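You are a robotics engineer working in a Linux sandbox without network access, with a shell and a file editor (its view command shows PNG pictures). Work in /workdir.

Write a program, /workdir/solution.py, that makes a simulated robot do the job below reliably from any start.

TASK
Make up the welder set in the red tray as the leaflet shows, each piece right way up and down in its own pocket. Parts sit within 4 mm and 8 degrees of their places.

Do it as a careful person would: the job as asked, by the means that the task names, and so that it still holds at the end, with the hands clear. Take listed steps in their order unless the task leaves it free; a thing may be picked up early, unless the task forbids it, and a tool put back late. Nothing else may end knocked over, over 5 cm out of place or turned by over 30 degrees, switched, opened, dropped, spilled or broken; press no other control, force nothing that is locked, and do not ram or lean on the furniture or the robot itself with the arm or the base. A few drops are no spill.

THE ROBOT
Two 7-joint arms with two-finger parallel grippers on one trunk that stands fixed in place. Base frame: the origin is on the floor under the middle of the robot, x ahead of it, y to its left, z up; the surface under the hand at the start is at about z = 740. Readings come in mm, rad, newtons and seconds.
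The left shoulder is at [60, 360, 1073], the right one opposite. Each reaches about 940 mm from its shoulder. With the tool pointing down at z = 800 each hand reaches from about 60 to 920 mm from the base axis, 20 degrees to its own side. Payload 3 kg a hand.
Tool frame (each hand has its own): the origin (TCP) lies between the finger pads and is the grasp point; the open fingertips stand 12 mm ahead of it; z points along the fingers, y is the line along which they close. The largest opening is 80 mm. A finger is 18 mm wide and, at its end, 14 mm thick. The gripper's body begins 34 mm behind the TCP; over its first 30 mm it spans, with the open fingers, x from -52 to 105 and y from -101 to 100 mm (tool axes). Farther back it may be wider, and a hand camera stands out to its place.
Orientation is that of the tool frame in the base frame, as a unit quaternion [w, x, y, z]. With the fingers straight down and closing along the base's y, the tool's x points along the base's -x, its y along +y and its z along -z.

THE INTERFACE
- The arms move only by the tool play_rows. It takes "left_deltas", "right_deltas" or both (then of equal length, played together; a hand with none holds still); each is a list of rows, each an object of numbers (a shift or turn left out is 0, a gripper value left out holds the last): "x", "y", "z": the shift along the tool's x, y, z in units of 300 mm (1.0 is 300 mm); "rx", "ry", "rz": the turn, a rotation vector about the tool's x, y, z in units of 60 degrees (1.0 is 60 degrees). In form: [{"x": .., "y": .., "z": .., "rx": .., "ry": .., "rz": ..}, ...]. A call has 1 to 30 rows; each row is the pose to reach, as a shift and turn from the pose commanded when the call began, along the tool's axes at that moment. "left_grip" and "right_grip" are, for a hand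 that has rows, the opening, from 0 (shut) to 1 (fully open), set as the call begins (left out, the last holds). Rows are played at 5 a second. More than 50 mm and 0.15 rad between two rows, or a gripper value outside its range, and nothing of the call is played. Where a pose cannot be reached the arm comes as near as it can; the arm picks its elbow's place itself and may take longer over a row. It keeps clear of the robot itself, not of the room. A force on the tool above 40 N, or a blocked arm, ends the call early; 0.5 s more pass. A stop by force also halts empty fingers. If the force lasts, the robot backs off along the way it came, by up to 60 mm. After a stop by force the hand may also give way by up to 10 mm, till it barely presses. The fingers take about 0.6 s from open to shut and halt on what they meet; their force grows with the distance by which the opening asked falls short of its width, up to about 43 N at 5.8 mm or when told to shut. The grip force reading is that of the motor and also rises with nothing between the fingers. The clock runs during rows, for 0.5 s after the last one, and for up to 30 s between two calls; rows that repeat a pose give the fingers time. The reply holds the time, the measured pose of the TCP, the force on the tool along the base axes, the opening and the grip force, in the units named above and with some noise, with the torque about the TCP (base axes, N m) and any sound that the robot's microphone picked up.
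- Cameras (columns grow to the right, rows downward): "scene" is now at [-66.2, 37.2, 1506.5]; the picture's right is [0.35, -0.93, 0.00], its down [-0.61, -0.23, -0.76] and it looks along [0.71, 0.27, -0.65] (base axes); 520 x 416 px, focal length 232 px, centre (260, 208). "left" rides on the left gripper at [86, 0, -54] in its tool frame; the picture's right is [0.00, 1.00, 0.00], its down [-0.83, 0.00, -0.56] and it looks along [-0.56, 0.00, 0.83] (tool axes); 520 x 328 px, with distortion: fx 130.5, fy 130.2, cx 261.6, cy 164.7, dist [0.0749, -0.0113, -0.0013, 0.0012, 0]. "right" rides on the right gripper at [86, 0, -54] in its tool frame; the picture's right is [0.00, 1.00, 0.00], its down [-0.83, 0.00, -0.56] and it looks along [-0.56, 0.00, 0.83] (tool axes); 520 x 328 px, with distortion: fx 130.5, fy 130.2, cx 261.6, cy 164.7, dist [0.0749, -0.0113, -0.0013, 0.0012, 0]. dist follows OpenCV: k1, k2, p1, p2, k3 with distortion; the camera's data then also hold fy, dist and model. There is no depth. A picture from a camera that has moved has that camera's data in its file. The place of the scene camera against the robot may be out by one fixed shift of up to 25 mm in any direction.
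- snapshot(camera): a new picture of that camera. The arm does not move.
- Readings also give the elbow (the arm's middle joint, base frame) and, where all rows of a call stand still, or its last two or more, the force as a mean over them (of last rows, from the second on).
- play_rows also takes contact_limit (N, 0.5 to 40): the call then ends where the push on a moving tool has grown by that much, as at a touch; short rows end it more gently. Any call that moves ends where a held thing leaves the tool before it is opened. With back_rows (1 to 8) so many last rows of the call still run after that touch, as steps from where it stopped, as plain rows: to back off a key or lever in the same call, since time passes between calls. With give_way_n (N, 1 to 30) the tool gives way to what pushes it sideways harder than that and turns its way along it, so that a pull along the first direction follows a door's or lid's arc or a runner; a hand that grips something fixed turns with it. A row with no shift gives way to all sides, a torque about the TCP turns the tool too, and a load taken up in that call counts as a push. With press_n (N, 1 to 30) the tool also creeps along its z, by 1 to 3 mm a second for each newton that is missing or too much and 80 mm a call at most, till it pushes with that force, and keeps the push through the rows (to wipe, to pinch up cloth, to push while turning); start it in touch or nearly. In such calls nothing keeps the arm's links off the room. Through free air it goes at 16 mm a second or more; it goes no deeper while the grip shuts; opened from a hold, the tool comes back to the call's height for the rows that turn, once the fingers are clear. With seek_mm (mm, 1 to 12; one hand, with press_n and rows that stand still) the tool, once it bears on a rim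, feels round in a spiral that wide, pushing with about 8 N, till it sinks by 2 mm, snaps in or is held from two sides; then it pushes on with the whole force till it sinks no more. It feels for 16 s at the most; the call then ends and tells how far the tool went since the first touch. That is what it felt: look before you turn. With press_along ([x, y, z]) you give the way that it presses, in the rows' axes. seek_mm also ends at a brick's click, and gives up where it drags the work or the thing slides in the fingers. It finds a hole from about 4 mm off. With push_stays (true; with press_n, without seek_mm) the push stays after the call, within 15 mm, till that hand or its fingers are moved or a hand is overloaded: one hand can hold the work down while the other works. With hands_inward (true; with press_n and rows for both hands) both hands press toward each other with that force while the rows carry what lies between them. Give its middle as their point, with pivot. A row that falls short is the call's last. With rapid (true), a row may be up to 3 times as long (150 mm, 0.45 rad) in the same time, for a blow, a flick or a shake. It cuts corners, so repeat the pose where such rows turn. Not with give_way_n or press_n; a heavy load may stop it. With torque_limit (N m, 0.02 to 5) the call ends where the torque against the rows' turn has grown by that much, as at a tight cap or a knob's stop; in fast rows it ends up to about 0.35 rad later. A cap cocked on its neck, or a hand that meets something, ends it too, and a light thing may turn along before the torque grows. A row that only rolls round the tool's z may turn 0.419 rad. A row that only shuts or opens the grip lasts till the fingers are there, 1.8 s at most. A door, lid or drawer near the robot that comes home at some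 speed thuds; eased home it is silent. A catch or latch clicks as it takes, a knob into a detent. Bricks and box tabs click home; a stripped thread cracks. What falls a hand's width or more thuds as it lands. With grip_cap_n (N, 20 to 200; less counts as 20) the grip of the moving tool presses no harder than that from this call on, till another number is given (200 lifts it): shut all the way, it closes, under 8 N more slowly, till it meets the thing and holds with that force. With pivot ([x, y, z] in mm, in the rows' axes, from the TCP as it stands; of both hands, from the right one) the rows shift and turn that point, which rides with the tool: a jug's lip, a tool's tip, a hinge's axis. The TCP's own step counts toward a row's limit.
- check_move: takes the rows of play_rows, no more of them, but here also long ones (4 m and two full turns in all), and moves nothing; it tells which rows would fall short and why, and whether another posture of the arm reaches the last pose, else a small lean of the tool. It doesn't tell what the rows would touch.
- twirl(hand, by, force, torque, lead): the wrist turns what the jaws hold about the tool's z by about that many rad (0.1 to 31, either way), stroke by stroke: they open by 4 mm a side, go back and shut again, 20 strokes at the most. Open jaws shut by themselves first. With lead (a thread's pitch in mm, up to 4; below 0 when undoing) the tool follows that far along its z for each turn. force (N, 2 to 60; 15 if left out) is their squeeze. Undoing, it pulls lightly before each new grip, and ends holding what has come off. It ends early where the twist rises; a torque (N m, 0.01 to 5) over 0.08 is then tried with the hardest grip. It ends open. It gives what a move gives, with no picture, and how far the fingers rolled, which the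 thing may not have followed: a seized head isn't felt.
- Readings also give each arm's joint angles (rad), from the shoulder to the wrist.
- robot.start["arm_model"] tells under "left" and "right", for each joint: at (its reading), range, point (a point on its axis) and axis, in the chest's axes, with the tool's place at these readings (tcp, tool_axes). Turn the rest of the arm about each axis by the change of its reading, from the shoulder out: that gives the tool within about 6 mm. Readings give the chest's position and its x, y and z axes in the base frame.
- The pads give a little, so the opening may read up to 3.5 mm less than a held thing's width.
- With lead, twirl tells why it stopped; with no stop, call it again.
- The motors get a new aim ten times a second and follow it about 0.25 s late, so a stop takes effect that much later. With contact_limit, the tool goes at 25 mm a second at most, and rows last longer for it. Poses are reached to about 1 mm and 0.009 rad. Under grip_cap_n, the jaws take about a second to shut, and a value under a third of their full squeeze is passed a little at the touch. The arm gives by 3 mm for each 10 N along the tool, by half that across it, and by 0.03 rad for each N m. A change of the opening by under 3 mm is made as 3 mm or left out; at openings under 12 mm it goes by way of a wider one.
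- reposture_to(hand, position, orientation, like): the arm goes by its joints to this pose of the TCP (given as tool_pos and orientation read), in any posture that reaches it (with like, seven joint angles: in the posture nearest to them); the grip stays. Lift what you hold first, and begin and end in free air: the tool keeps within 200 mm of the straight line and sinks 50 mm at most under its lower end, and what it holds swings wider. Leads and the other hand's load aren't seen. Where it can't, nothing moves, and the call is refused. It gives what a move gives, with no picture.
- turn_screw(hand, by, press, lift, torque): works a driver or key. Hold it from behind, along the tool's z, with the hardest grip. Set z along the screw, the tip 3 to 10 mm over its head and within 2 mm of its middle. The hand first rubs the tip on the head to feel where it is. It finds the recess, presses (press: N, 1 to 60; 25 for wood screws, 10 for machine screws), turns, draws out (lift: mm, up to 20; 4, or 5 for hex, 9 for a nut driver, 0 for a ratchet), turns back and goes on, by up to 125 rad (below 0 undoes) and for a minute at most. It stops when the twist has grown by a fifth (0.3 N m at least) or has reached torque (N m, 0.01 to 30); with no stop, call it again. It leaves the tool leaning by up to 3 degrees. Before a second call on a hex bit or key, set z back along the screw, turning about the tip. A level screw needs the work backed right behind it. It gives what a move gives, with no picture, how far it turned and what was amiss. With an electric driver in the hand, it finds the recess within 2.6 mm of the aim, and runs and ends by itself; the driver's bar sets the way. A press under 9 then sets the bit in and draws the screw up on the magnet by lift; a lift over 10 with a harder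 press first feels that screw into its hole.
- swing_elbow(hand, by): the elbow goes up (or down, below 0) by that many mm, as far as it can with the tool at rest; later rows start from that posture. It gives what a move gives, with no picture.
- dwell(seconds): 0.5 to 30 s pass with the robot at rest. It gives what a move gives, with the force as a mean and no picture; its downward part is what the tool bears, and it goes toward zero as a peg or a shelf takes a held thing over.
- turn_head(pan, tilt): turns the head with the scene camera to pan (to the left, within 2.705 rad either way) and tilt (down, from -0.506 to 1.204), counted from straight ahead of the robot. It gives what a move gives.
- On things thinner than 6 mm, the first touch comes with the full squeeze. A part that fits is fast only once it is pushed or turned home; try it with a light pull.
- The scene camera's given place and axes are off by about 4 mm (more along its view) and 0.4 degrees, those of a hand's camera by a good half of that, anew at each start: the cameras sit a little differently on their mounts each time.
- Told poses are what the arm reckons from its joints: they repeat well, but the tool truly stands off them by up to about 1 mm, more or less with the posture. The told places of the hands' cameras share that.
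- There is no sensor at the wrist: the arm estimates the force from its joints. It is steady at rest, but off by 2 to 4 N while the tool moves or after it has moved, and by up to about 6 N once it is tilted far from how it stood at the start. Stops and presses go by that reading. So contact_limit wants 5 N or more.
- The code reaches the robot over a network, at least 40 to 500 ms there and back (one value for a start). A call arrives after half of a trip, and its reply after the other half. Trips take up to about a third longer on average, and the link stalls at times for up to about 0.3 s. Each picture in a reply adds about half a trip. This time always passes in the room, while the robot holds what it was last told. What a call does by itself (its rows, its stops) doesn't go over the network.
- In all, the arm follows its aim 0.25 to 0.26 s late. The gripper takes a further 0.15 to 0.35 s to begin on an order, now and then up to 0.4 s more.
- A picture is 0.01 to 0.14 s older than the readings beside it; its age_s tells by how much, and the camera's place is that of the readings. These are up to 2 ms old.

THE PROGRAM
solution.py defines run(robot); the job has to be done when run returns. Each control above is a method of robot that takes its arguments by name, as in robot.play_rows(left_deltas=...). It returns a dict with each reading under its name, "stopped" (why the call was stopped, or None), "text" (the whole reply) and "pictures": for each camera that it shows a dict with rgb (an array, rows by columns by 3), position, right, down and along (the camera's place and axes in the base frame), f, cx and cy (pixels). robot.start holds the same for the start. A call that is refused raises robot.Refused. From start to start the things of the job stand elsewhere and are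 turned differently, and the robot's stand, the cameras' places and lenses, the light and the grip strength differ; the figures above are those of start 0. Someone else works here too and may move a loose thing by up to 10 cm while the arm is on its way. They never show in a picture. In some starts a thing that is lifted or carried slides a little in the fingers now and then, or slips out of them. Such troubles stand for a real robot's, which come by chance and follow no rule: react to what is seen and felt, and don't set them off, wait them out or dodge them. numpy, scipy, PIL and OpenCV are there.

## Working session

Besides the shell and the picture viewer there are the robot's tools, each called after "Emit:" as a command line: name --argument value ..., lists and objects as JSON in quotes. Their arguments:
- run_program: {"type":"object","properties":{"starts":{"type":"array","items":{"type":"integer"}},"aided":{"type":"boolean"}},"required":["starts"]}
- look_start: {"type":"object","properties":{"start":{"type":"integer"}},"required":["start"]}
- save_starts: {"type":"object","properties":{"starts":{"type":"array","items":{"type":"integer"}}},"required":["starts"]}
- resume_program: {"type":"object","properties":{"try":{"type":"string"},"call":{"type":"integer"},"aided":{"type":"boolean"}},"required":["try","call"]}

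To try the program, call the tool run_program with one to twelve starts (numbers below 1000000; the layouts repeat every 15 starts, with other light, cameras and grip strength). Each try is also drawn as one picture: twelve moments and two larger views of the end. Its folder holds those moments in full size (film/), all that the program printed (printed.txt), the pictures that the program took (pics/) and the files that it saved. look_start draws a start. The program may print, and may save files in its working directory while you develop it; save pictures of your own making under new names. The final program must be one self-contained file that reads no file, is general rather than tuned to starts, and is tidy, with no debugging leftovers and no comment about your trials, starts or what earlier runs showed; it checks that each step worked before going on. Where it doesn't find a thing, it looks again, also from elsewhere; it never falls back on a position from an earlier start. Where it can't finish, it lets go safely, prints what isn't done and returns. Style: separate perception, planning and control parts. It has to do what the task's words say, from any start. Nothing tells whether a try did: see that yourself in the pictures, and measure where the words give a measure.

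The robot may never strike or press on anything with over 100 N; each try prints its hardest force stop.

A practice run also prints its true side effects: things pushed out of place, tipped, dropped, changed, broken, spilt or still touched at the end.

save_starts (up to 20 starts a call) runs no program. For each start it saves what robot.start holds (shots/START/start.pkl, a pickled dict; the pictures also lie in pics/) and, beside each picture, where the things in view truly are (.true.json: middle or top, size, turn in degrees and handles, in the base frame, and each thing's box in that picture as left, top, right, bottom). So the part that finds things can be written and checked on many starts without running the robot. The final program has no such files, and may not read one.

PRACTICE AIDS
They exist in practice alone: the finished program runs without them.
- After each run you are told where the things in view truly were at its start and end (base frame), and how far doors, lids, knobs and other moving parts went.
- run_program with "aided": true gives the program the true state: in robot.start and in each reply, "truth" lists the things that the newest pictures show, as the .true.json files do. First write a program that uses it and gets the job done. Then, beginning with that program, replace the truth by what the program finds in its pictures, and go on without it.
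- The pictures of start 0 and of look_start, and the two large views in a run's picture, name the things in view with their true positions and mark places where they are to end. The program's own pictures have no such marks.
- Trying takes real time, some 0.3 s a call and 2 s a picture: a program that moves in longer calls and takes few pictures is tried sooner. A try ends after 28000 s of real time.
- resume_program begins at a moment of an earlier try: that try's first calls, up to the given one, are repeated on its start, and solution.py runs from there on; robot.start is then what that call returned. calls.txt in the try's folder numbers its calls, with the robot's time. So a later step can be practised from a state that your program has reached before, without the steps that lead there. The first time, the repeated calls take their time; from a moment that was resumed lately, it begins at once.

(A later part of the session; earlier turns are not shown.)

```bash
cd /workdir; cat src/00_geometry.py src/10_set.py
```

```text
"""Makes up the welder set in its moulded tray, in the leaflet's order.

The left arm does the work, guided by its hand camera; the right arm stands aside.
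Lengths are in mm, angles in rad, and poses are 4 x 4 matrices in the base frame.

Parts of this file: geometry, the set, perception, planning, control, the job.
"""

from contextlib import suppress
from dataclasses import dataclass
from functools import cached_property, lru_cache
from itertools import product

import cv2
import numpy as np
from scipy import ndimage
from scipy.optimize import linear_sum_assignment
from scipy.spatial import ConvexHull
from scipy.spatial.transform import Rotation

# ======================================================================================
# Geometry
# ======================================================================================

DEG = np.pi / 180
TABLE_Z = 740.0
SHOULDER = np.array([60.0, 360.0, 1073.0])


def shift(x=0.0, y=0.0, z=0.0):
    pose = np.eye(4)
    pose[:3, 3] = x, y, z
    return pose


def turn(x=0.0, y=0.0, z=0.0):
    """The turn by a rotation vector."""
    pose = np.eye(4)
    pose[:3, :3] = cv2.Rodrigues(np.array([x, y, z], float))[0]
    return pose


def step(twist):
    """The pose given by three shifts and a rotation vector."""
    return shift(*twist[:3]) @ turn(*twist[3:])


def posed(axes, positions):
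    poses = np.tile(np.eye(4), positions.shape[:-1] + (1, 1))
    poses[..., :3, :3], poses[..., :3, 3] = axes, positions
    return poses


def twist_of(pose):
    return np.r_[pose[:3, 3], Rotation.from_matrix(pose[:3, :3]).as_rotvec()]


def inverse(pose):
    return np.linalg.inv(pose)


def apply(pose, points):
    return np.asarray(points, float) @ pose[:3, :3].T + pose[:3, 3]


def on_table(x, y, yaw=0.0):
    return shift(x, y, TABLE_Z) @ turn(z=yaw)


def yaw_of(pose):
    return np.arctan2(pose[1, 0], pose[0, 0])


def tilt_of(pose):
    return np.arccos(np.clip(pose[2, 2], -1, 1))


def wrap(angle):
    return (angle + np.pi) % (2 * np.pi) - np.pi


def distance(a, b):
    return np.linalg.norm(a[:3, 3] - b[:3, 3])


def angle_between(a, b):
    return np.linalg.norm(twist_of(inverse(a) @ b)[3:])


def circle(radius, z, x=0.0, y=0.0, corners=32):
    angles = (np.arange(corners) + 0.5) * 2 * np.pi / corners
    return np.c_[x + radius * np.cos(angles), y + radius * np.sin(angles), np.full(corners, z)]


def lathe(*profile):
    """The corners of a convex turned body from its (radius, z) pairs."""
    return np.vstack([circle(radius, z) for radius, z in profile])


def box(xs, ys, zs):
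    return np.array(list(product(xs, ys, zs)), float)


def pierce(body, origins, directions):
    """How far along each ray it enters a convex body; infinite where it passes by."""
    planes = np.unique(ConvexHull(body).equations.round(6), axis=0)
    rates = directions @ planes[:, :3].T
    rates = np.where(abs(rates) < 1e-9, 1e-9, rates)
    crossings = -(origins @ planes[:, :3].T + planes[:, 3]) / rates
    entry = np.where(rates < 0, crossings, -np.inf).max(axis=1)
    return np.where(entry <= np.where(rates > 0, crossings, np.inf).min(axis=1), entry, np.inf)


# ======================================================================================
# The set: shapes of the tray, the pieces and the leaflet, and what goes where
# ======================================================================================

# Mixes of the white-balanced red, green and blue; the greatest rises on leaving the colour.
CONTRAST = {
    "dark": [(1.0, 0.0, 0.0), (2.0, -1.3, 0.0)],
    "hole": [(0.0, 1.0, 0.0)],
    "red": [(-1.0, 1.0, 0.0)],
    "green": [(1.0, -1.0, 0.0)],
    "blue": [(1.0, 0.0, -1.0)],
    "yellow": [(0.0, -1.0, 1.0)],
    "light": [(0.0, 0.0, -1.0)],
    "paper": [(1.5, 0.0, -1.5)],
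}


@dataclass(eq=False)
class Outline:
    """Convex bodies of one colour whose common silhouette shows as an edge.

    A mark is flat, faces along `facing` and shows from that side only.
    """
    colour: str
    bodies: list
    facing: tuple = None


@dataclass(eq=False)
class Shape:
    """A rigid thing, its origin under its middle. The first outline is the main one."""
    outlines: list
    others: tuple = ()              # bodies that are not looked for
    period: float = 2 * np.pi       # the turn after which it looks the same; 0 if it is round

    @property
    def bodies(self):
        solid = [outline for outline in self.outlines if outline.facing is None]
        return [body for outline in solid for body in outline.bodies] + list(self.others)

    def bodies_at(self, pose):
        return [apply(pose, body) for body in self.bodies]


@dataclass(eq=False)
class Piece:
    name: str
    kind: str
    shape: Shape
    pocket: tuple       # its middle, in the tray's frame
    depth: float        # of the pocket
    width: float        # between the fingers, which close along its x
    grip: tuple         # the point between the pads
    bite: float         # how far the fingertips reach beyond that point
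    top: float          # height of the faces that the pads hold
    leeway: float = 0   # how far along its y the grip may be moved
    ledge: float = 0    # height of a wider part that the fingertips have to stay above

    @property
    def colour(self):
        return self.shape.outlines[0].colour

    @property
    def is_round(self):
        return not self.shape.period

    @property
    def is_slender(self):
        """Such a piece would swing between the pads if one end were pressed on a rim."""
        return self.leeway > 0

    @cached_property
    def sole(self):
        return self.corners[self.corners[:, 2] < 3, :2]

    @cached_property
    def corners(self):
        return np.vstack(self.shape.bodies)

    @cached_property
    def middle(self):
        return np.array([0, 0, self.shape.outlines[0].bodies[-1][:, 2].max() / 2])

    @cached_property
    def radius(self):
        return np.hypot(*self.corners.T[:2]).max()


UP, DOWN = (0.0, 0.0, 1.0), (0.0, 0.0, -1.0)
BOLT_HOLE = Outline("hole", [circle(4, 0)], DOWN)
TRAY_TOP = 24.0
DIE_SIZES = {20: (-134, 28), 25: (-80, 30), 32: (-18, 33), 40: (52, 36)}


def socket_die(size):
    x, height = DIE_SIZES[size]
    radius = size / 2 + 6
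    cup = lathe((radius - 0.4, 0), (radius, height - 1), (radius - 1, height))
    bore = Outline("hole", [circle(size / 2 + 1, height)], UP)
    shape = Shape([Outline("dark", [cup]), bore, BOLT_HOLE], period=0)
    return Piece(f"{size} mm socket die", "die", shape, (x, -27), 12, 2 * radius, (0, 0, 23), 8,
                 height)


def spigot_die(size):
    x, height = DIE_SIZES[size]
    radius, height = size / 2, height + 2
    flange = lathe((radius + 3, 0), (radius + 3, 8))
    plug = lathe((radius, 8), (radius - 0.4, height - 1), (radius - 1.2, height))
    bore = Outline("hole", [circle(6.7, height)], UP)
    shape = Shape([Outline("dark", [flange, plug]), bore, BOLT_HOLE], period=0)
    return Piece(f"{size} mm spigot die", "die", shape, (x, -87), 10, size, (0, 0, 22), 8, height,
                 ledge=11.5)


def tape_measure():
    case = lathe((24.7, 0), (26, 2), (26, 20), (25.3, 22))
    shape = Shape([Outline("blue", [case]), Outline("light", [circle(10.3, 22)], UP)], period=0)
    return Piece("tape measure", "tape", shape, (-108, 28), 10, 52, (0, 0, 18), 7, 21)


def wax_marker():
    section = circle(8 / np.cos(np.pi / 8), 0, corners=8)

    def length(*profile):
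        return np.array([(x * scale, y, z * scale + 8) for x, z, _ in section
                         for y, scale in profile])

    ends = [length((end * 9.3, 1), (end * 47.3, 1), (end * 49, 0.8)) for end in (-1, 1)]
    shape = Shape([Outline("yellow", ends)], (length((-8, 0.9), (8, 0.9)),), np.pi)
    return Piece("wax marker", "marker", shape, (149, -62), 7, 16, (0, 0, 10), 3.5, 11.3, 30)


def welder_stand():
    horns = [np.array([(side * x, end * y, z) for y in (45.5, 48)
                       for x, z in ((5.6, 22), (19.7, 22), (19.6, 38), (14.2, 38))])
             for side, end in product((-1, 1), repeat=2)]
    trough = box((-19.8, 19.8), (-48, 48), (0, 22.4))
    shape = Shape([Outline("dark", [trough] + horns)], period=np.pi)
    return Piece("welder stand", "stand", shape, (112, -62), 14, 40, (0, 0, 22), 5.5, 22, 28)


def pipe_welder():
    housing = np.array([(x, y, z) for z in (0.3, 42)
                        for x, y in ((-52.6, -45.7), (-5.5, -46.6), (-5.5, 51.9), (-52.6, 49.5))])
    foot = box((-55.7, -46.5), (-51.9, 0.4), (0.3, 42))
    handle = np.array([(x, y + 24.8, z + 21)
                       for radius, x in ((17.3, -6), (17.3, 108), (13.8, 116.4), (7.8, 120.4))
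                       for y, z, _ in circle(radius, 0, corners=16)])
    blade = np.array([(x, 24.6 + side * y, z) for z in (12, 30) for side in (-1, 1)
                      for x, y in ((-144.6, 10), (-142.6, 14.6), (-138, 16.5), (-73, 18.4))])
    screws = [circle(3.7, 42, x, y, 12) for x, y in ((-26, 46.1), (-40.2, -39.9), (-11.2, -40.8))]
    bores = [circle(4, 30, x, 24.6, 12) for x in (-128.8, -102.9)]
    dial = circle(11.6, 43.1, -25.7, -3.6)
    knob = box((-29.5, -22), (-14, 7), (43, 56))
    collar = box((-73, -52), (3, 46), (3, 39))
    grille = box((-61, -55), (-50, 0), (0, 39))
    cord = box((8, 135), (-47, -12), (0, 25))
    lead = box((121, 144.5), (-30, 29), (10, 26))
    shape = Shape([Outline("green", [housing, foot, handle]), Outline("light", [blade]),
                   Outline("hole", screws + bores + [dial], UP)],
                  (knob, collar, grille, cord, lead))
    return Piece("pipe welder", "welder", shape, (0.7, 59.1), 16, 58.5, (-34, -13, 37.5), 8, 42)


PIECES = ([socket_die(size) for size in DIE_SIZES] + [spigot_die(size) for size in DIE_SIZES]
          + [tape_measure(), wax_marker(), welder_stand(), pipe_welder()])


def pockets():
    """The outline and depth of each pocket; the welder's is made of several."""
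    wells = [(circle(np.hypot(*piece.shape.bodies[0].T[:2]).max() + 0.8, TRAY_TOP, *piece.pocket),
              piece.depth) for piece in PIECES if piece.kind in ("die", "tape")]
    return wells + [(box(xs, ys, (TRAY_TOP,)), depth) for xs, ys, depth in (
        ((91.2, 132.8), (-110.7, -13.3), 14), ((139.9, 158.1), (-111.9, -12.1), 7),
        ((-145.0, -60.0), (64.4, 103.6), 16), ((-74.5, -2.9), (57.7, 112.0), 16),
        ((-66.5, -2.9), (6.2, 70.0), 16), ((-10.0, 146.4), (10.6, 103.2), 16))]


POCKETS = pockets()
TRAY = Shape([Outline("red", [np.vstack([circle(6, z, x, y, 12) for x, y, z in
                                         product((-159, 159), (-119, 119), (0, TRAY_TOP))])]),
              Outline("dark", [rim for rim, _ in POCKETS], UP)])
LEAFLET = Shape([Outline("paper", [np.array([(x, y, z) for x in (-210, 210)
                                             for y, z in ((-96, 0), (57, 265), (96, 0))])])])


def seat(piece, tray):
    """The pose of a piece that is down in its pocket."""
    return tray @ shift(*piece.pocket, TRAY_TOP - piece.depth)


def perches(piece):
    """Poses, from its seat, in which a piece may have caught on its pocket's rim."""
    slopes = {way: piece.depth / np.ptp(piece.sole @ way)
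              for way in ((1, 0), (-1, 0), (0, 1), (0, -1))}
    return [shift(z=piece.depth)] + [
        shift(2 * x, 2 * y, piece.depth / 2) @ turn(y * slope, -x * slope)
        for (x, y), slope in slopes.items() if slope < 0.4]


def resting(piece, roll):
    """The pose of a piece that is rolled about its y and touches the level z = 0."""
    way = turn(y=roll)
    return shift(*-apply(way, piece.middle)[:2], -apply(way, piece.corners)[:, 2].min()) @ way


def stands_flat(pose):
    return tilt_of(pose) < 1e-4


def levelled(piece, pose, table):
    """The pose without its tilt if the piece is nearly level, and on a face that it is near."""
    if piece.kind == "marker":
        pose = spun(piece, pose, pose[:3, 1])
    elif piece.is_round:
        pose = spun(piece, pose, np.cross(UP, pose[:3, 2]))
    if abs(pose[2, 2]) < np.cos(max(2.5 / piece.radius, 2 * DEG)):
        return pose
    rest = resting(piece, 0 if pose[2, 2] > 0 else np.pi)
    x, y, z = apply(pose, piece.middle) - apply(rest, piece.middle)
    z = table if z < table + 4 else table + TRAY_TOP if abs(z - table - TRAY_TOP) < 3.5 else z
    return shift(x, y, z) @ turn(z=yaw_of(pose @ inverse(rest))) @ rest


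def spun(piece, pose, axis):
    """The pose, turned about the piece's own axis of symmetry so that its y is along `axis`."""
    if np.linalg.norm(axis) < 1e-6:
        return pose
    y = axis / np.linalg.norm(axis)
    z = pose[:3, 2] if piece.is_round else UP - y * y[2]
    z = z / np.linalg.norm(z)
    return posed(np.c_[np.cross(y, z), y, z], apply(pose, piece.middle)) @ shift(*-piece.middle)
```

```bash
cd /workdir; cat src/30_plan.py src/40_control.py
```

```text
# ======================================================================================
# Planning, 1: what the arm reaches and what the hand clears
# ======================================================================================

UPPER_ARM, FOREARM, ELBOW_CRANK = 326.6, 392.8, 12.1 * DEG
HUB = np.array([500.0, 360.0])          # the middle of easy reach
FINGERS_DOWN = np.diag([-1.0, 1.0, -1.0])
EASY_HEADING = -50 * DEG                # middle of the wrist's range, from straight outward
FULL_OPENING = 80.0
FINGERTIP = 12.0
RELEASE_GAP = 4.5


def easy_heading(positions):
    outward = positions[..., :2] - SHOULDER[:2]
    return np.arctan2(outward[..., 1], outward[..., 0]) + EASY_HEADING


def stances_of(poses):
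    """Tool poses as x, y, z, heading, roll and lean; a lean above 0 raises the camera."""
    turns = Rotation.from_matrix(poses[..., :3, :3] @ FINGERS_DOWN)
    quaternions = turns.as_quat()
    easy = easy_heading(poses[..., :3, 3])
    headings = easy + wrap(2 * np.arctan2(quaternions[..., 2], quaternions[..., 3]) - easy)
    tilts = (Rotation.from_rotvec(-headings[..., None] * UP) * turns).as_rotvec()
    return np.concatenate([poses[..., :3, 3], headings[..., None], tilts[..., :2]], axis=-1)


def poses_of(stances):
    stances = np.asarray(stances, float)
    tilts = Rotation.from_rotvec(stances[..., [4, 5, 5]] * (1, 1, 0))
    turns = Rotation.from_rotvec(stances[..., 3:4] * UP) * tilts
    return posed(turns.as_matrix() @ FINGERS_DOWN, stances[..., :3])


OUT_OF_BOUNDS = 1000.0


def ramp(values, easy, limit):
    """A cost that rises from 0 to 4 between two values, and is out of bounds beyond."""
    share = (values - easy) / (limit - easy)
    return np.where(share > 1, OUT_OF_BOUNDS * share, 4 * np.maximum(share, 0) ** 2)


def wrist_bend(wrist, axes):
    """The angle from the forearm down to the tool, with the elbow up; far below 0 it flips over."""
    span, reach = np.linalg.norm(wrist, axis=1), np.linalg.norm(wrist[:, :2], axis=1)
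    cosine = (span ** 2 + FOREARM ** 2 - UPPER_ARM ** 2) / (2 * span * FOREARM)
    forearm = np.arctan2(wrist[:, 2], reach) - np.arccos(cosine.clip(-1, 1)) - ELBOW_CRANK
    return forearm - np.arctan2(axes[:, 2], np.sum(axes[:, :2] * wrist[:, :2], axis=1) / reach)


def strain(poses):
    """The cost of tool poses to the arm: its stretch, and its wrist's twist, bend and height."""
    stances, axes = stances_of(poses), poses[:, :3, 2]
    flange = poses[:, :3, 3] - 207 * axes - SHOULDER
    outward = flange - axes * np.sum(flange * axes, axis=1, keepdims=True)
    wrist = flange - 88 * outward / np.linalg.norm(outward, axis=1, keepdims=True)
    span = np.linalg.norm(wrist, axis=1)
    return (ramp(span, 680, 712) + ramp(span, 270, 228)
            + ramp(abs(stances[:, 3] - easy_heading(stances)), 100 * DEG, 146 * DEG)
            + ramp(wrist_bend(wrist, axes), 0, -28 * DEG)
            + ramp(wrist[:, 2] + SHOULDER[2] - TABLE_Z, 130, 85))


def awkwardness(poses):
    """The cost of holding the hand at a slant, more so with the camera underneath."""
    rolls, leans = stances_of(poses)[:, 4:].T
    return np.hypot(rolls, leans) / (7 * DEG) + np.maximum(-leans, 0) / (12 * DEG)


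def shell(xs, ys, zs, spacing):
    """Points on the faces of a box."""
    axes = [np.linspace(*ends, int(np.ceil(abs(ends[1] - ends[0]) / spacing)) + 1)
            for ends in (xs, ys, zs)]
    points = box(*axes)
    return points[np.any((points == points.min(axis=0)) | (points == points.max(axis=0)), axis=1)]


@lru_cache(maxsize=64)
def hand_points(opening):
    """Points all over the fingers, and a little outside the rest of the hand."""
    finger = np.vstack([shell((-9.5, 9.5), (0, thickness), (z, z), 9.6) for z, thickness in
                        ((FINGERTIP, 14), (4, 14), (-4, 14), (-12, 20), (-21, 26))])
    finger += (0, opening / 2, 0)
    wrist = [circle(54, z, corners=18) for z in (-130, -165, -200, -235)]
    return np.vstack([finger, finger * (1, -1, 1), *wrist,
                      shell((-25, 25), (-105, 105), (-31, -31), 13),
                      shell((-36, 36), (-112, 106), (-70, -112), 21),
                      shell((-57, -30), (-21, 21), (-40, -85), 16),
                      shell((40, 112), (-17, 17), (-45, -90), 18),
                      shell((-76, -40), (40, 76), (-110, -170), 20)]).astype(np.float32)


@lru_cache(maxsize=None)
def load_points(piece):
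    """Points of a piece that may touch something when it is carried or set down."""
    half = int(piece.radius / CELL) + 2
    cells = np.argwhere(footprint(piece.shape.bodies, -half * CELL, (2 * half + 1,) * 2))
    sole = (cells[np.all(cells % 3 == 0, axis=1)] - half) * CELL
    return np.vstack([np.pad(sole, ((0, 0), (0, 1))), piece.corners[::3] if len(piece.corners) > 90
                      else piece.corners])


class Obstacles(Relief):
    """The heights that the hand has to stay above, with a narrow, a fair and a wide berth."""

    BERTHS = (2.5, 5.5, 9.5)
    COSTS = np.array([6.0, 2.0, 0.0])[:, None]
    HEADROOM = 2.5

    def __init__(self, world, but=None):
        super().__init__(world, but)
        clutter = np.kron(world.clutter, np.ones((2, 2))) + world.table
        heights = np.float32(np.maximum(self.heights, clutter))
        self.fields = np.array([cv2.dilate(heights, self.disc(berth)) for berth in self.BERTHS])
        self.mishaps = world.mishaps

    def stigma(self, tools):
        """The cost of tool poses for being like those at which a step has gone wrong."""
        return sum(4 * np.exp(-np.linalg.norm(tools[:, :2, 3] - mishap[:2, 3], axis=1) / 60)
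                   * (np.einsum("nij,ij->n", tools[:, :3, :3], mishap[:3, :3]) > 2.8)
                   for mishap in self.mishaps)

    def lifts(self, poses, points):
        """For each berth, how far each pose has to rise for the points that ride on it to clear."""
        lifts = []
        for batch in np.array_split(np.float32(poses), len(poses) // 500 + 1):
            placed = np.float32(points) @ batch[:, :3, :3].swapaxes(1, 2) + batch[:, None, :3, 3]
            i, j = np.moveaxis(self.cells(placed), -1, 0)
            lifts.append(np.max(self.fields[:, i, j] - placed[..., 2], axis=-1))
        return np.hstack(lifts) + self.HEADROOM


DETOURS = [np.r_[x, y, 0, 0, 0, 0] for x, y in (
    (0, 0), (-60, 0), (-130, 0), (-220, 0), (-50, 50), (-50, -50), (-110, 110), (-110, -110))]


def plan_route(obstacles, start, goal, points, clearance, least):
    """Stances from one tool pose to another: straight up, across, and straight down.

    The points that ride on the tool cross at the height `least` or above.
    """
    first, last = stances_of(np.array([start, goal]))
    least -= min((points @ pose[2, :3]).min() for pose in (start, goal))
    routes = []
    for out, back in product(DETOURS, repeat=2):
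        corners = np.array([first, first + out, last + back, last])
        path = np.vstack([np.linspace(a, b, int(max(abs(b - a) / (9, 9, 40, 0.06, 0.06, 0.06))) + 2)
                          for a, b in zip(corners, corners[1:])])
        levels = np.max(path[:, 2] + obstacles.lifts(poses_of(path), points), axis=1) + clearance
        detour = np.linalg.norm(out) + np.linalg.norm(back)
        for level, berth_cost in zip(levels.clip(least), obstacles.COSTS[:, 0]):
            floor = np.r_[-np.inf, -np.inf, level, -np.inf, -np.inf, -np.inf]
            effort = strain(poses_of(np.maximum(path[::3], floor))).max()
            cost = 2 * berth_cost + level / 10 + detour / 50 + effort / 20
            routes.append((cost, [*np.maximum(corners, floor), last]))
    return min(routes, key=lambda route: route[0])[1]


def plan_outlook(obstacles, spot, twist, height, points):
    """A tool pose for a picture of a spot, with the wrist turned so far from its middle."""
    stances = np.array([(*place, TABLE_Z + height + extra, easy_heading(place) + twist, 0, 0)
                        for place in np.linspace(spot[:2], HUB, 20) for extra in (0, 25, 50)])
    poses = poses_of(stances)
    blocked = obstacles.lifts(poses, points)[-1] > -20
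    offsets = np.linalg.norm(stances[:, :3] - stances[0, :3], axis=1)
    return poses[np.argmin(blocked * OUT_OF_BOUNDS + strain(poses) + offsets / 15)]


# ======================================================================================
# Planning, 2: how to take a piece, and how to put it down
# ======================================================================================

@dataclass
class Hold:
    """Two faces of a piece for the pads, which close along the x of a frame between them."""
    frame: np.ndarray       # in the piece's frame
    width: float
    is_round: bool          # if so, the pads may close along any line across the frame's z
    spare: float = 0.0      # how far the faces reach above the frame
    ledge: float = -np.inf  # the height, from the frame, that the fingertips have to stay above


@dataclass
class Grasp:
    tool: np.ndarray
    opening: float          # of the fingers on their way down
    width: float            # of what they shut on
    held: np.ndarray        # the piece's pose in the tool's frame once they have shut
    cost: float


@dataclass
class Placing:
    goal: np.ndarray        # the piece's pose once it is down
    drop: float             # how far above that the fingers have to stop
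    cost: float


def shortlist(ranking, count):
    """The first so many of a ranking, and as many spread over the rest."""
    return [*ranking[:count], *ranking[count::len(ranking) // count + 1]]


def holds(piece, pose):
    """The ways to hold a piece as it lies: by its sides, by its upturned foot, or top to sole."""
    x, y, z = piece.grip
    if pose[2, 2] > 0.9:
        return [Hold(shift(x, y, z), piece.width, piece.is_round, piece.top - z, piece.ledge - z)]
    if pose[2, 2] < -0.7:
        width = 2 * piece.radius if piece.is_round else piece.width
        return [Hold(shift(x, y, 5), width, piece.is_round, 5)]
    upper_side = shift(x + np.sign(pose[2, 0]) * (piece.width / 2 - 6), y, piece.top / 2)
    return [Hold(shift(x, y, z), piece.width, piece.is_round),
            Hold(upper_side @ turn(y=90 * DEG), piece.top, False, 6)]


def grasp_choices(piece, hold, rough):
    """Rows of swerve, spin, pitch, roll and offset.

    A rough grasp is not square to the piece: it gains reach, but only serves to move it.
    """
    swerves = np.arange(-6, 7) * 7.5 if rough and not piece.is_round else (0,)
    spins = range(0, 360, 15) if hold.is_round else (90, 270)
    pitches = np.arange(-180, 180, 2.5 if rough and not hold.is_round else 5)
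    rolls = np.arange(-4, 5) * 7.5 if rough else (0,)
    offsets = np.unique(piece.leeway * (np.arange(-3, 4) * 0.45 if rough else np.arange(-2, 3) / 2))
    choices = np.stack(np.meshgrid(swerves, spins, pitches, rolls, offsets), -1).reshape(-1, 5)
    return choices * (DEG, DEG, DEG, DEG, 1)


def grasp_poses(piece, pose, hold, choices):
    """For each choice the tool's pose, and the piece's once the fingers have squared it."""
    frame = pose @ hold.frame
    swerves = Rotation.from_rotvec(choices[:, :1] * UP).as_matrix()
    axes = swerves @ frame[:3, :3] @ Rotation.from_euler("ZYX", choices[:, 1:4]).as_matrix()
    axes = axes @ FINGERS_DOWN
    pivots = apply(frame, choices[:, 4:] * (0, 1, 0))
    squared = posed(swerves, pivots - np.einsum("nij,nj->ni", swerves, pivots)) @ pose
    if hold.is_round:
        spins = Rotation.from_rotvec(choices[:, 1:2] * UP).as_matrix()
        squared = squared @ posed(spins, 0 * pivots)
    return posed(axes, pivots + (piece.bite - FINGERTIP) * axes[:, :, 2]), squared


def grasps_by(hold, world, piece, obstacles, others, rough):
    """The ways to take a piece by one hold; `others` are the obstacles without it."""
    choices = grasp_choices(piece, hold, rough)
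    tools, squared = grasp_poses(piece, world.loose[piece], hold, choices)
    upward = tools[:, 2, :3]
    costs = (strain(tools) + awkwardness(tools) + obstacles.stigma(tools)
             + OUT_OF_BOUNDS * (upward[:, 2] > -np.cos(56 * DEG))
             + abs(choices) @ (1 / (8 * DEG), 0, 0, 1 / (3 * DEG), 1 / 10))
    ranking = np.int_(shortlist(np.argsort(costs)[:np.sum(costs < OUT_OF_BOUNDS)], 3000))
    bites = hold.spare - piece.bite * upward[:, 2] + abs(upward[:, :2]) @ (5.5, -hold.width / 2)
    tips = piece.bite * upward[:, 2] - 9.5 * abs(upward[:, 0])
    least_lifts = np.maximum(hold.ledge - tips, -6 if rough else 0)
    for swerve, (gap, gap_cost) in product(np.unique(choices[:, 0]), ((11, 0), (6.5, 1))):
        opening = round(hold.width / np.cos(swerve) + 19 * np.tan(abs(swerve)) + 2 * gap)
        chosen = ranking[choices[ranking, 0] == swerve]
        if opening > FULL_OPENING + 1 or not len(chosen):
            continue
        opening = min(opening, FULL_OPENING)
        lifts = obstacles.lifts(tools[chosen], hand_points(opening)).clip(least_lifts[chosen])
        totals = (costs[chosen] + gap_cost + obstacles.COSTS + lifts.clip(0) / 4
                  + ramp(bites[chosen] - lifts, min(hold.spare + piece.bite, 14), 3))
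        if swerve:
            totals += OUT_OF_BOUNDS * (others.lifts(squared[chosen], load_points(piece)) > 4)
        for column, (index, berth) in enumerate(zip(chosen, totals.argmin(axis=0))):
            if totals[berth, column] < OUT_OF_BOUNDS:
                tool = shift(z=lifts[berth, column]) @ tools[index]
                yield Grasp(tool, opening, hold.width, inverse(tool) @ squared[index],
                            totals[berth, column])


def plan_grasps(world, piece, obstacles, others, rough):
    """Ways to take a piece, cheapest first."""
    grasps = [grasp for hold in holds(piece, world.loose[piece])
              for grasp in grasps_by(hold, world, piece, obstacles, others, rough)]
    return shortlist(sorted(grasps, key=lambda grasp: grasp.cost), 400)


@dataclass
class Goals:
    """Poses in which a piece may be put down, and what each costs."""
    poses: np.ndarray
    costs: np.ndarray
    most_drop: float


def pocket_goals(world, piece):
    yaws = np.arange(0, 2 * np.pi - 1e-6, piece.shape.period or 15 * DEG)
    poses = np.array([seat(piece, world.tray) @ turn(z=yaw) for yaw in yaws])
    return Goals(poses, np.zeros(len(poses)), piece.depth - 2.5)


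def table_goals(world, piece, others, pose):
    """Sets of free places on the table near a pose: upright ones first, then other ways up.

    A piece that is let go short of its tipping point rights itself.
    """
    room = CELL * cv2.distanceTransform(np.uint8(others.fields[0, ::2, ::2] < world.table + 2),
                                        cv2.DIST_L2, 5)
    spots = GRID[::10, ::10].reshape(-1, 2)
    reach = np.linalg.norm(spots - SHOULDER[:2], axis=1)
    spots = spots[(abs(reach - 540) < 160) & (spots[:, 0] > world.front_edge + 80 + piece.radius)]
    costs = (np.linalg.norm(spots - pose[:2, 3], axis=1) / 80
             + np.maximum(min(piece.radius, 60) + 55 - room[cells_of(spots)], 0) / 8)
    for mishap in world.mishaps:
        costs += 4 * (np.linalg.norm(spots - mishap[:2, 3], axis=1) < piece.radius + 45)
    yaws = np.array([turn(z=yaw) for yaw in np.arange(0, 360, 15) * DEG])
    places = posed(np.eye(3), np.c_[spots, np.full(len(spots), world.table)])[:, None] @ yaws
    places, costs = places.reshape(-1, 4, 4), np.repeat(costs, len(yaws))
    order = np.argsort(costs, kind="stable")[:2400]
    tumbled = pose[2, 2] < 0.7
    balance = np.arctan2(piece.width / 2, piece.middle[2])
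    for roll in (0, 90 * DEG, -90 * DEG) if tumbled else (0,):
        lifts = others.lifts(places[order] @ resting(piece, roll), load_points(piece))
        free = order[lifts[-1] < 4][:96]
        tipping = 90 * DEG - balance if roll else balance
        shares = np.linspace(-0.8, 0.8, 7) if tumbled else (0,)
        ways = [resting(piece, roll + share * tipping) for share in shares]
        yield Goals(np.concatenate([places[free] @ way for way in ways]),
                    np.concatenate([costs[free] + 16 * share ** 2 for share in shares]), 5.0)


def plan_placing(grasp, goals, others):
    """The cheapest way to put a grasped piece down at one of the goals, or None."""
    tools = goals.poses @ inverse(grasp.held)
    possible = np.flatnonzero(tools[:, 2, 2] < -np.cos(62 * DEG))
    if not len(possible):
        return None
    tools = tools[possible]
    drops = others.lifts(tools, hand_points(round(grasp.width + 2 * RELEASE_GAP)))
    costs = (goals.costs[possible] + strain(tools) + awkwardness(tools) / 2 + others.COSTS
             + abs(stances_of(tools)[:, 3] - stances_of(grasp.tool)[3]) / (150 * DEG)
             + ramp(drops, -1, goals.most_drop) + others.stigma(tools))
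    berth, index = np.unravel_index(costs.argmin(), costs.shape)
    if costs[berth, index] >= OUT_OF_BOUNDS:
        return None
    return Placing(goals.poses[possible[index]], drops[berth, index], costs[berth, index])


def plan_entry(piece, held, placing):
    """Poses of a piece, counted from its seat, that lead into its pocket.

    A slender one dips one end in, slides that up to the wall and is then levelled.
    """
    down = shift(z=max(placing.drop, 0))
    if not piece.is_slender:
        return [shift(z=piece.depth + 3), down]
    stations = ((-2.5, piece.depth + 7.5), (-2.5, piece.depth - 0.5), (2, piece.depth - 0.5))
    ways = [[shift(0, end * y, z) @ turn(x=-end * 5.5 * DEG) for y, z in stations]
            + [shift(y=2 * end) @ down] for end in (1, -1)]
    tools = np.array([placing.goal @ way[1] @ inverse(held) for way in ways])
    return ways[np.argmin(strain(tools) + awkwardness(tools) / 2 - tools[:, 2, 3] / 2)]


def cheapest_grasp(grasps, goals, others):
    """The best grasp from which one of the goals can be reached, with the cost of both."""
    best = (np.inf, None)
    for grasp in grasps:
        if grasp.cost >= best[0]:
            break
        placing = plan_placing(grasp, goals, others)
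        if placing and grasp.cost + placing.cost < best[0]:
            best = (grasp.cost + placing.cost, grasp)
    return best


def plan_taking(world, piece, obstacles):
    """A grasp, and whether it is for the pocket; if not, it brings the piece to a handier place."""
    pose, others = world.loose[piece], Obstacles(world, piece)
    cost, direct = np.inf, None
    if stands_flat(pose):
        grasps = plan_grasps(world, piece, obstacles, others, rough=False)
        cost, direct = cheapest_grasp(grasps, pocket_goals(world, piece), others)
    if cost > 13:
        grasps = plan_grasps(world, piece, obstacles, others, rough=True)
        for goals in table_goals(world, piece, others, pose):
            detour, grasp = cheapest_grasp(grasps, goals, others)
            if detour + 5 < cost:
                return grasp, False
    return direct, True


# ======================================================================================
# Control: moving the arm and the gripper
# ======================================================================================

class Setback(Exception):
    """A step did not work, but may when it is tried afresh."""


class Shortfall(Setback):
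    """The arm did not get all the way to a pose."""


def measured_pose(reply, hand):
    w, x, y, z = reply[f"{hand}_orientation"]
    return posed(Rotation.from_quat([x, y, z, w]).as_matrix(), np.array(reply[f"{hand}_tool_pos"]))


def rows_between(start, poses):
    units = np.array([300, 300, 300, 60 * DEG, 60 * DEG, 60 * DEG])
    return [dict(zip(("x", "y", "z", "rx", "ry", "rz"),
                     (twist_of(inverse(start) @ pose) / units).tolist())) for pose in poses]


class Arm:
    """The left arm, with its gripper and camera."""

    READING_NOISE = np.diag([0.4, 0.4, 0.4, 0.005, 0.005, 0.005]) ** 2
    ROW_STEP = np.array([44.0, 0.13])       # mm and rad between rows at full pace

    def __init__(self, robot):
        self.robot, self.reply = robot, robot.start
        self.camera = Camera(inverse(self.pose) @ told_pose(robot.start["pictures"]["left"]))
        self.aim, self.doubt = self.pose, self.READING_NOISE
        self.hold = None                    # the opening at which the fingers hold something
        self.bumped = False                 # whether it has lately met something in free air

    @property
    def pose(self):
        return measured_pose(self.reply, "left")

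    @property
    def opening(self):
        return self.reply["left_opening"]

    def call(self, control, **arguments):
        try:
            return getattr(self.robot, control)(**arguments)
        except self.robot.Refused as refusal:
            raise Setback(f"a call was refused ({refusal})") from refusal

    def look(self):
        picture = self.call("snapshot", camera="left")["pictures"]["left"]
        return View(picture, self.camera, self.opening)

    def play(self, poses, opening=None, **options):
        """Plays a row for each pose; tells why the call was stopped, if it was."""
        if opening is not None:
            options["left_grip"] = min(opening / FULL_OPENING, 1.0)
        self.reply = self.call("play_rows", left_deltas=rows_between(self.aim, poses), **options)
        self.track(poses[-1])
        stopped = self.reply["stopped"]
        if self.hold is not None:
            if stopped:
                self.reply = self.call("dwell", seconds=0.5)
            if self.opening < 0.6 * self.hold:
                self.grip(self.hold + 2 * RELEASE_GAP)
                raise Setback("it slipped out of the fingers")
        return stopped

    def track(self, target):
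        """Filters the readings into the commanded pose, from which the next rows count."""
        carry = np.eye(6)
        carry[:3, 3:] = np.cross(target[:3, 3] - self.aim[:3, 3], np.eye(3))
        doubt = carry @ self.doubt @ carry.T + self.READING_NOISE / 100
        frame = shift(*target[:3, 3])
        miss = twist_of(inverse(frame) @ self.pose @ inverse(target) @ frame)
        if miss @ np.linalg.solve(doubt + self.READING_NOISE, miss) > 30:
            doubt = doubt + 10 * np.outer(miss, miss)
        gain = doubt @ np.linalg.inv(doubt + self.READING_NOISE)
        self.aim = frame @ step(gain @ miss) @ inverse(frame) @ target
        self.doubt = doubt - gain @ doubt

    def glide(self, stance, opening=None):
        """Moves smoothly through free air to a stance; a raised elbow helps a blocked arm."""
        if not self.reaches(stance, opening):
            self.raise_elbow(0)
            if not self.reaches(stance, opening):
                self.raise_elbow(0)
                raise Shortfall("the arm fell short")

    def reaches(self, stance, opening):
        start = stances_of(self.aim)
        change = stance - start
        lengths = np.array([np.linalg.norm(change[:3]), abs(change[3]) + np.hypot(*change[4:])])
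        rows = 1.5 * max(lengths / self.ROW_STEP) * (1 if self.hold is None else 1.3)
        calls = int(rows / 28) + 1
        shares = np.linspace(0, 1, int(rows / calls) + 3)[1:, None]
        for call in range(calls):
            poses = poses_of(start + change * (call + shares ** 2 * (3 - 2 * shares)) / calls)
            if stopped := self.play(poses, opening):
                self.bumped = True
                raise Setback(f"the arm was {stopped}")
            if distance(self.pose, poses[-1]) > 6 or angle_between(self.pose, poses[-1]) > 0.08:
                return False
        return True

    def move(self, pose, opening=None):
        self.glide(stances_of(pose), opening)

    def rise(self, by):
        self.move(shift(z=by) @ self.aim)

    def travel(self, route, opening=None):
        """Follows a route; the fingers move only once the hand is up at its first stance."""
        for index, stance in enumerate(route):
            change = stance - stances_of(self.aim)
            if np.linalg.norm(change[:3]) > 1 or np.linalg.norm(change[3:]) > 0.01:
                self.glide(stance, opening if index else None)
                self.raise_elbow()
        if opening is not None and abs(self.opening - opening) > 2:
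            self.grip(opening)

    def raise_elbow(self, leeway=110):
        """The elbow wanders sideways as the wrist turns, which costs reach and room."""
        outward = (self.aim[:3, 3] - 207 * self.aim[:3, 2] - SHOULDER) * (1, 1, 0)
        side = np.cross(outward / np.linalg.norm(outward), UP)
        if abs((self.reply["left_elbow"] - SHOULDER) @ side) > leeway:
            self.reply = self.call("swing_elbow", hand="left", by=300)
            self.aim, self.doubt = self.pose, self.READING_NOISE

    def feel(self, pose, limit, row=5.0):
        """Goes slowly to a pose and stops at a touch; tells how far above it the tool is."""
        start, end = stances_of(np.array([self.aim, pose]))
        rows = min(int(distance(self.aim, pose) / row) + 1, 30)
        self.play(poses_of(np.linspace(start, end, rows + 1)[1:]), contact_limit=limit)
        return self.pose[2, 3] - pose[2, 3]

    def ease_to(self, pose):
        """Feels its way to a pose, going on after one stop; tells whether it got down there."""
        return any(self.feel(pose, 6, 2.5) < 2.5 for _ in range(2))

    def seek(self):
        """Feels round for a hole with what the fingers hold, and presses it in."""
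        self.play([self.aim] * 3, press_n=7, seek_mm=4, press_along=(-self.aim[2, :3]).tolist())

    def grip(self, opening):
        self.hold = None
        self.play([self.aim], opening)

    def park_right_arm(self):
        start = measured_pose(self.reply, "right")
        goal = posed(FINGERS_DOWN, np.array([350.0, -450.0, 1100.0]))
        twist = twist_of(inverse(start) @ goal)
        poses = [start @ step(twist * share) for share in np.linspace(0, 1, 26)[1:]]
        self.reply = self.call("play_rows", right_deltas=rows_between(start, poses))
```

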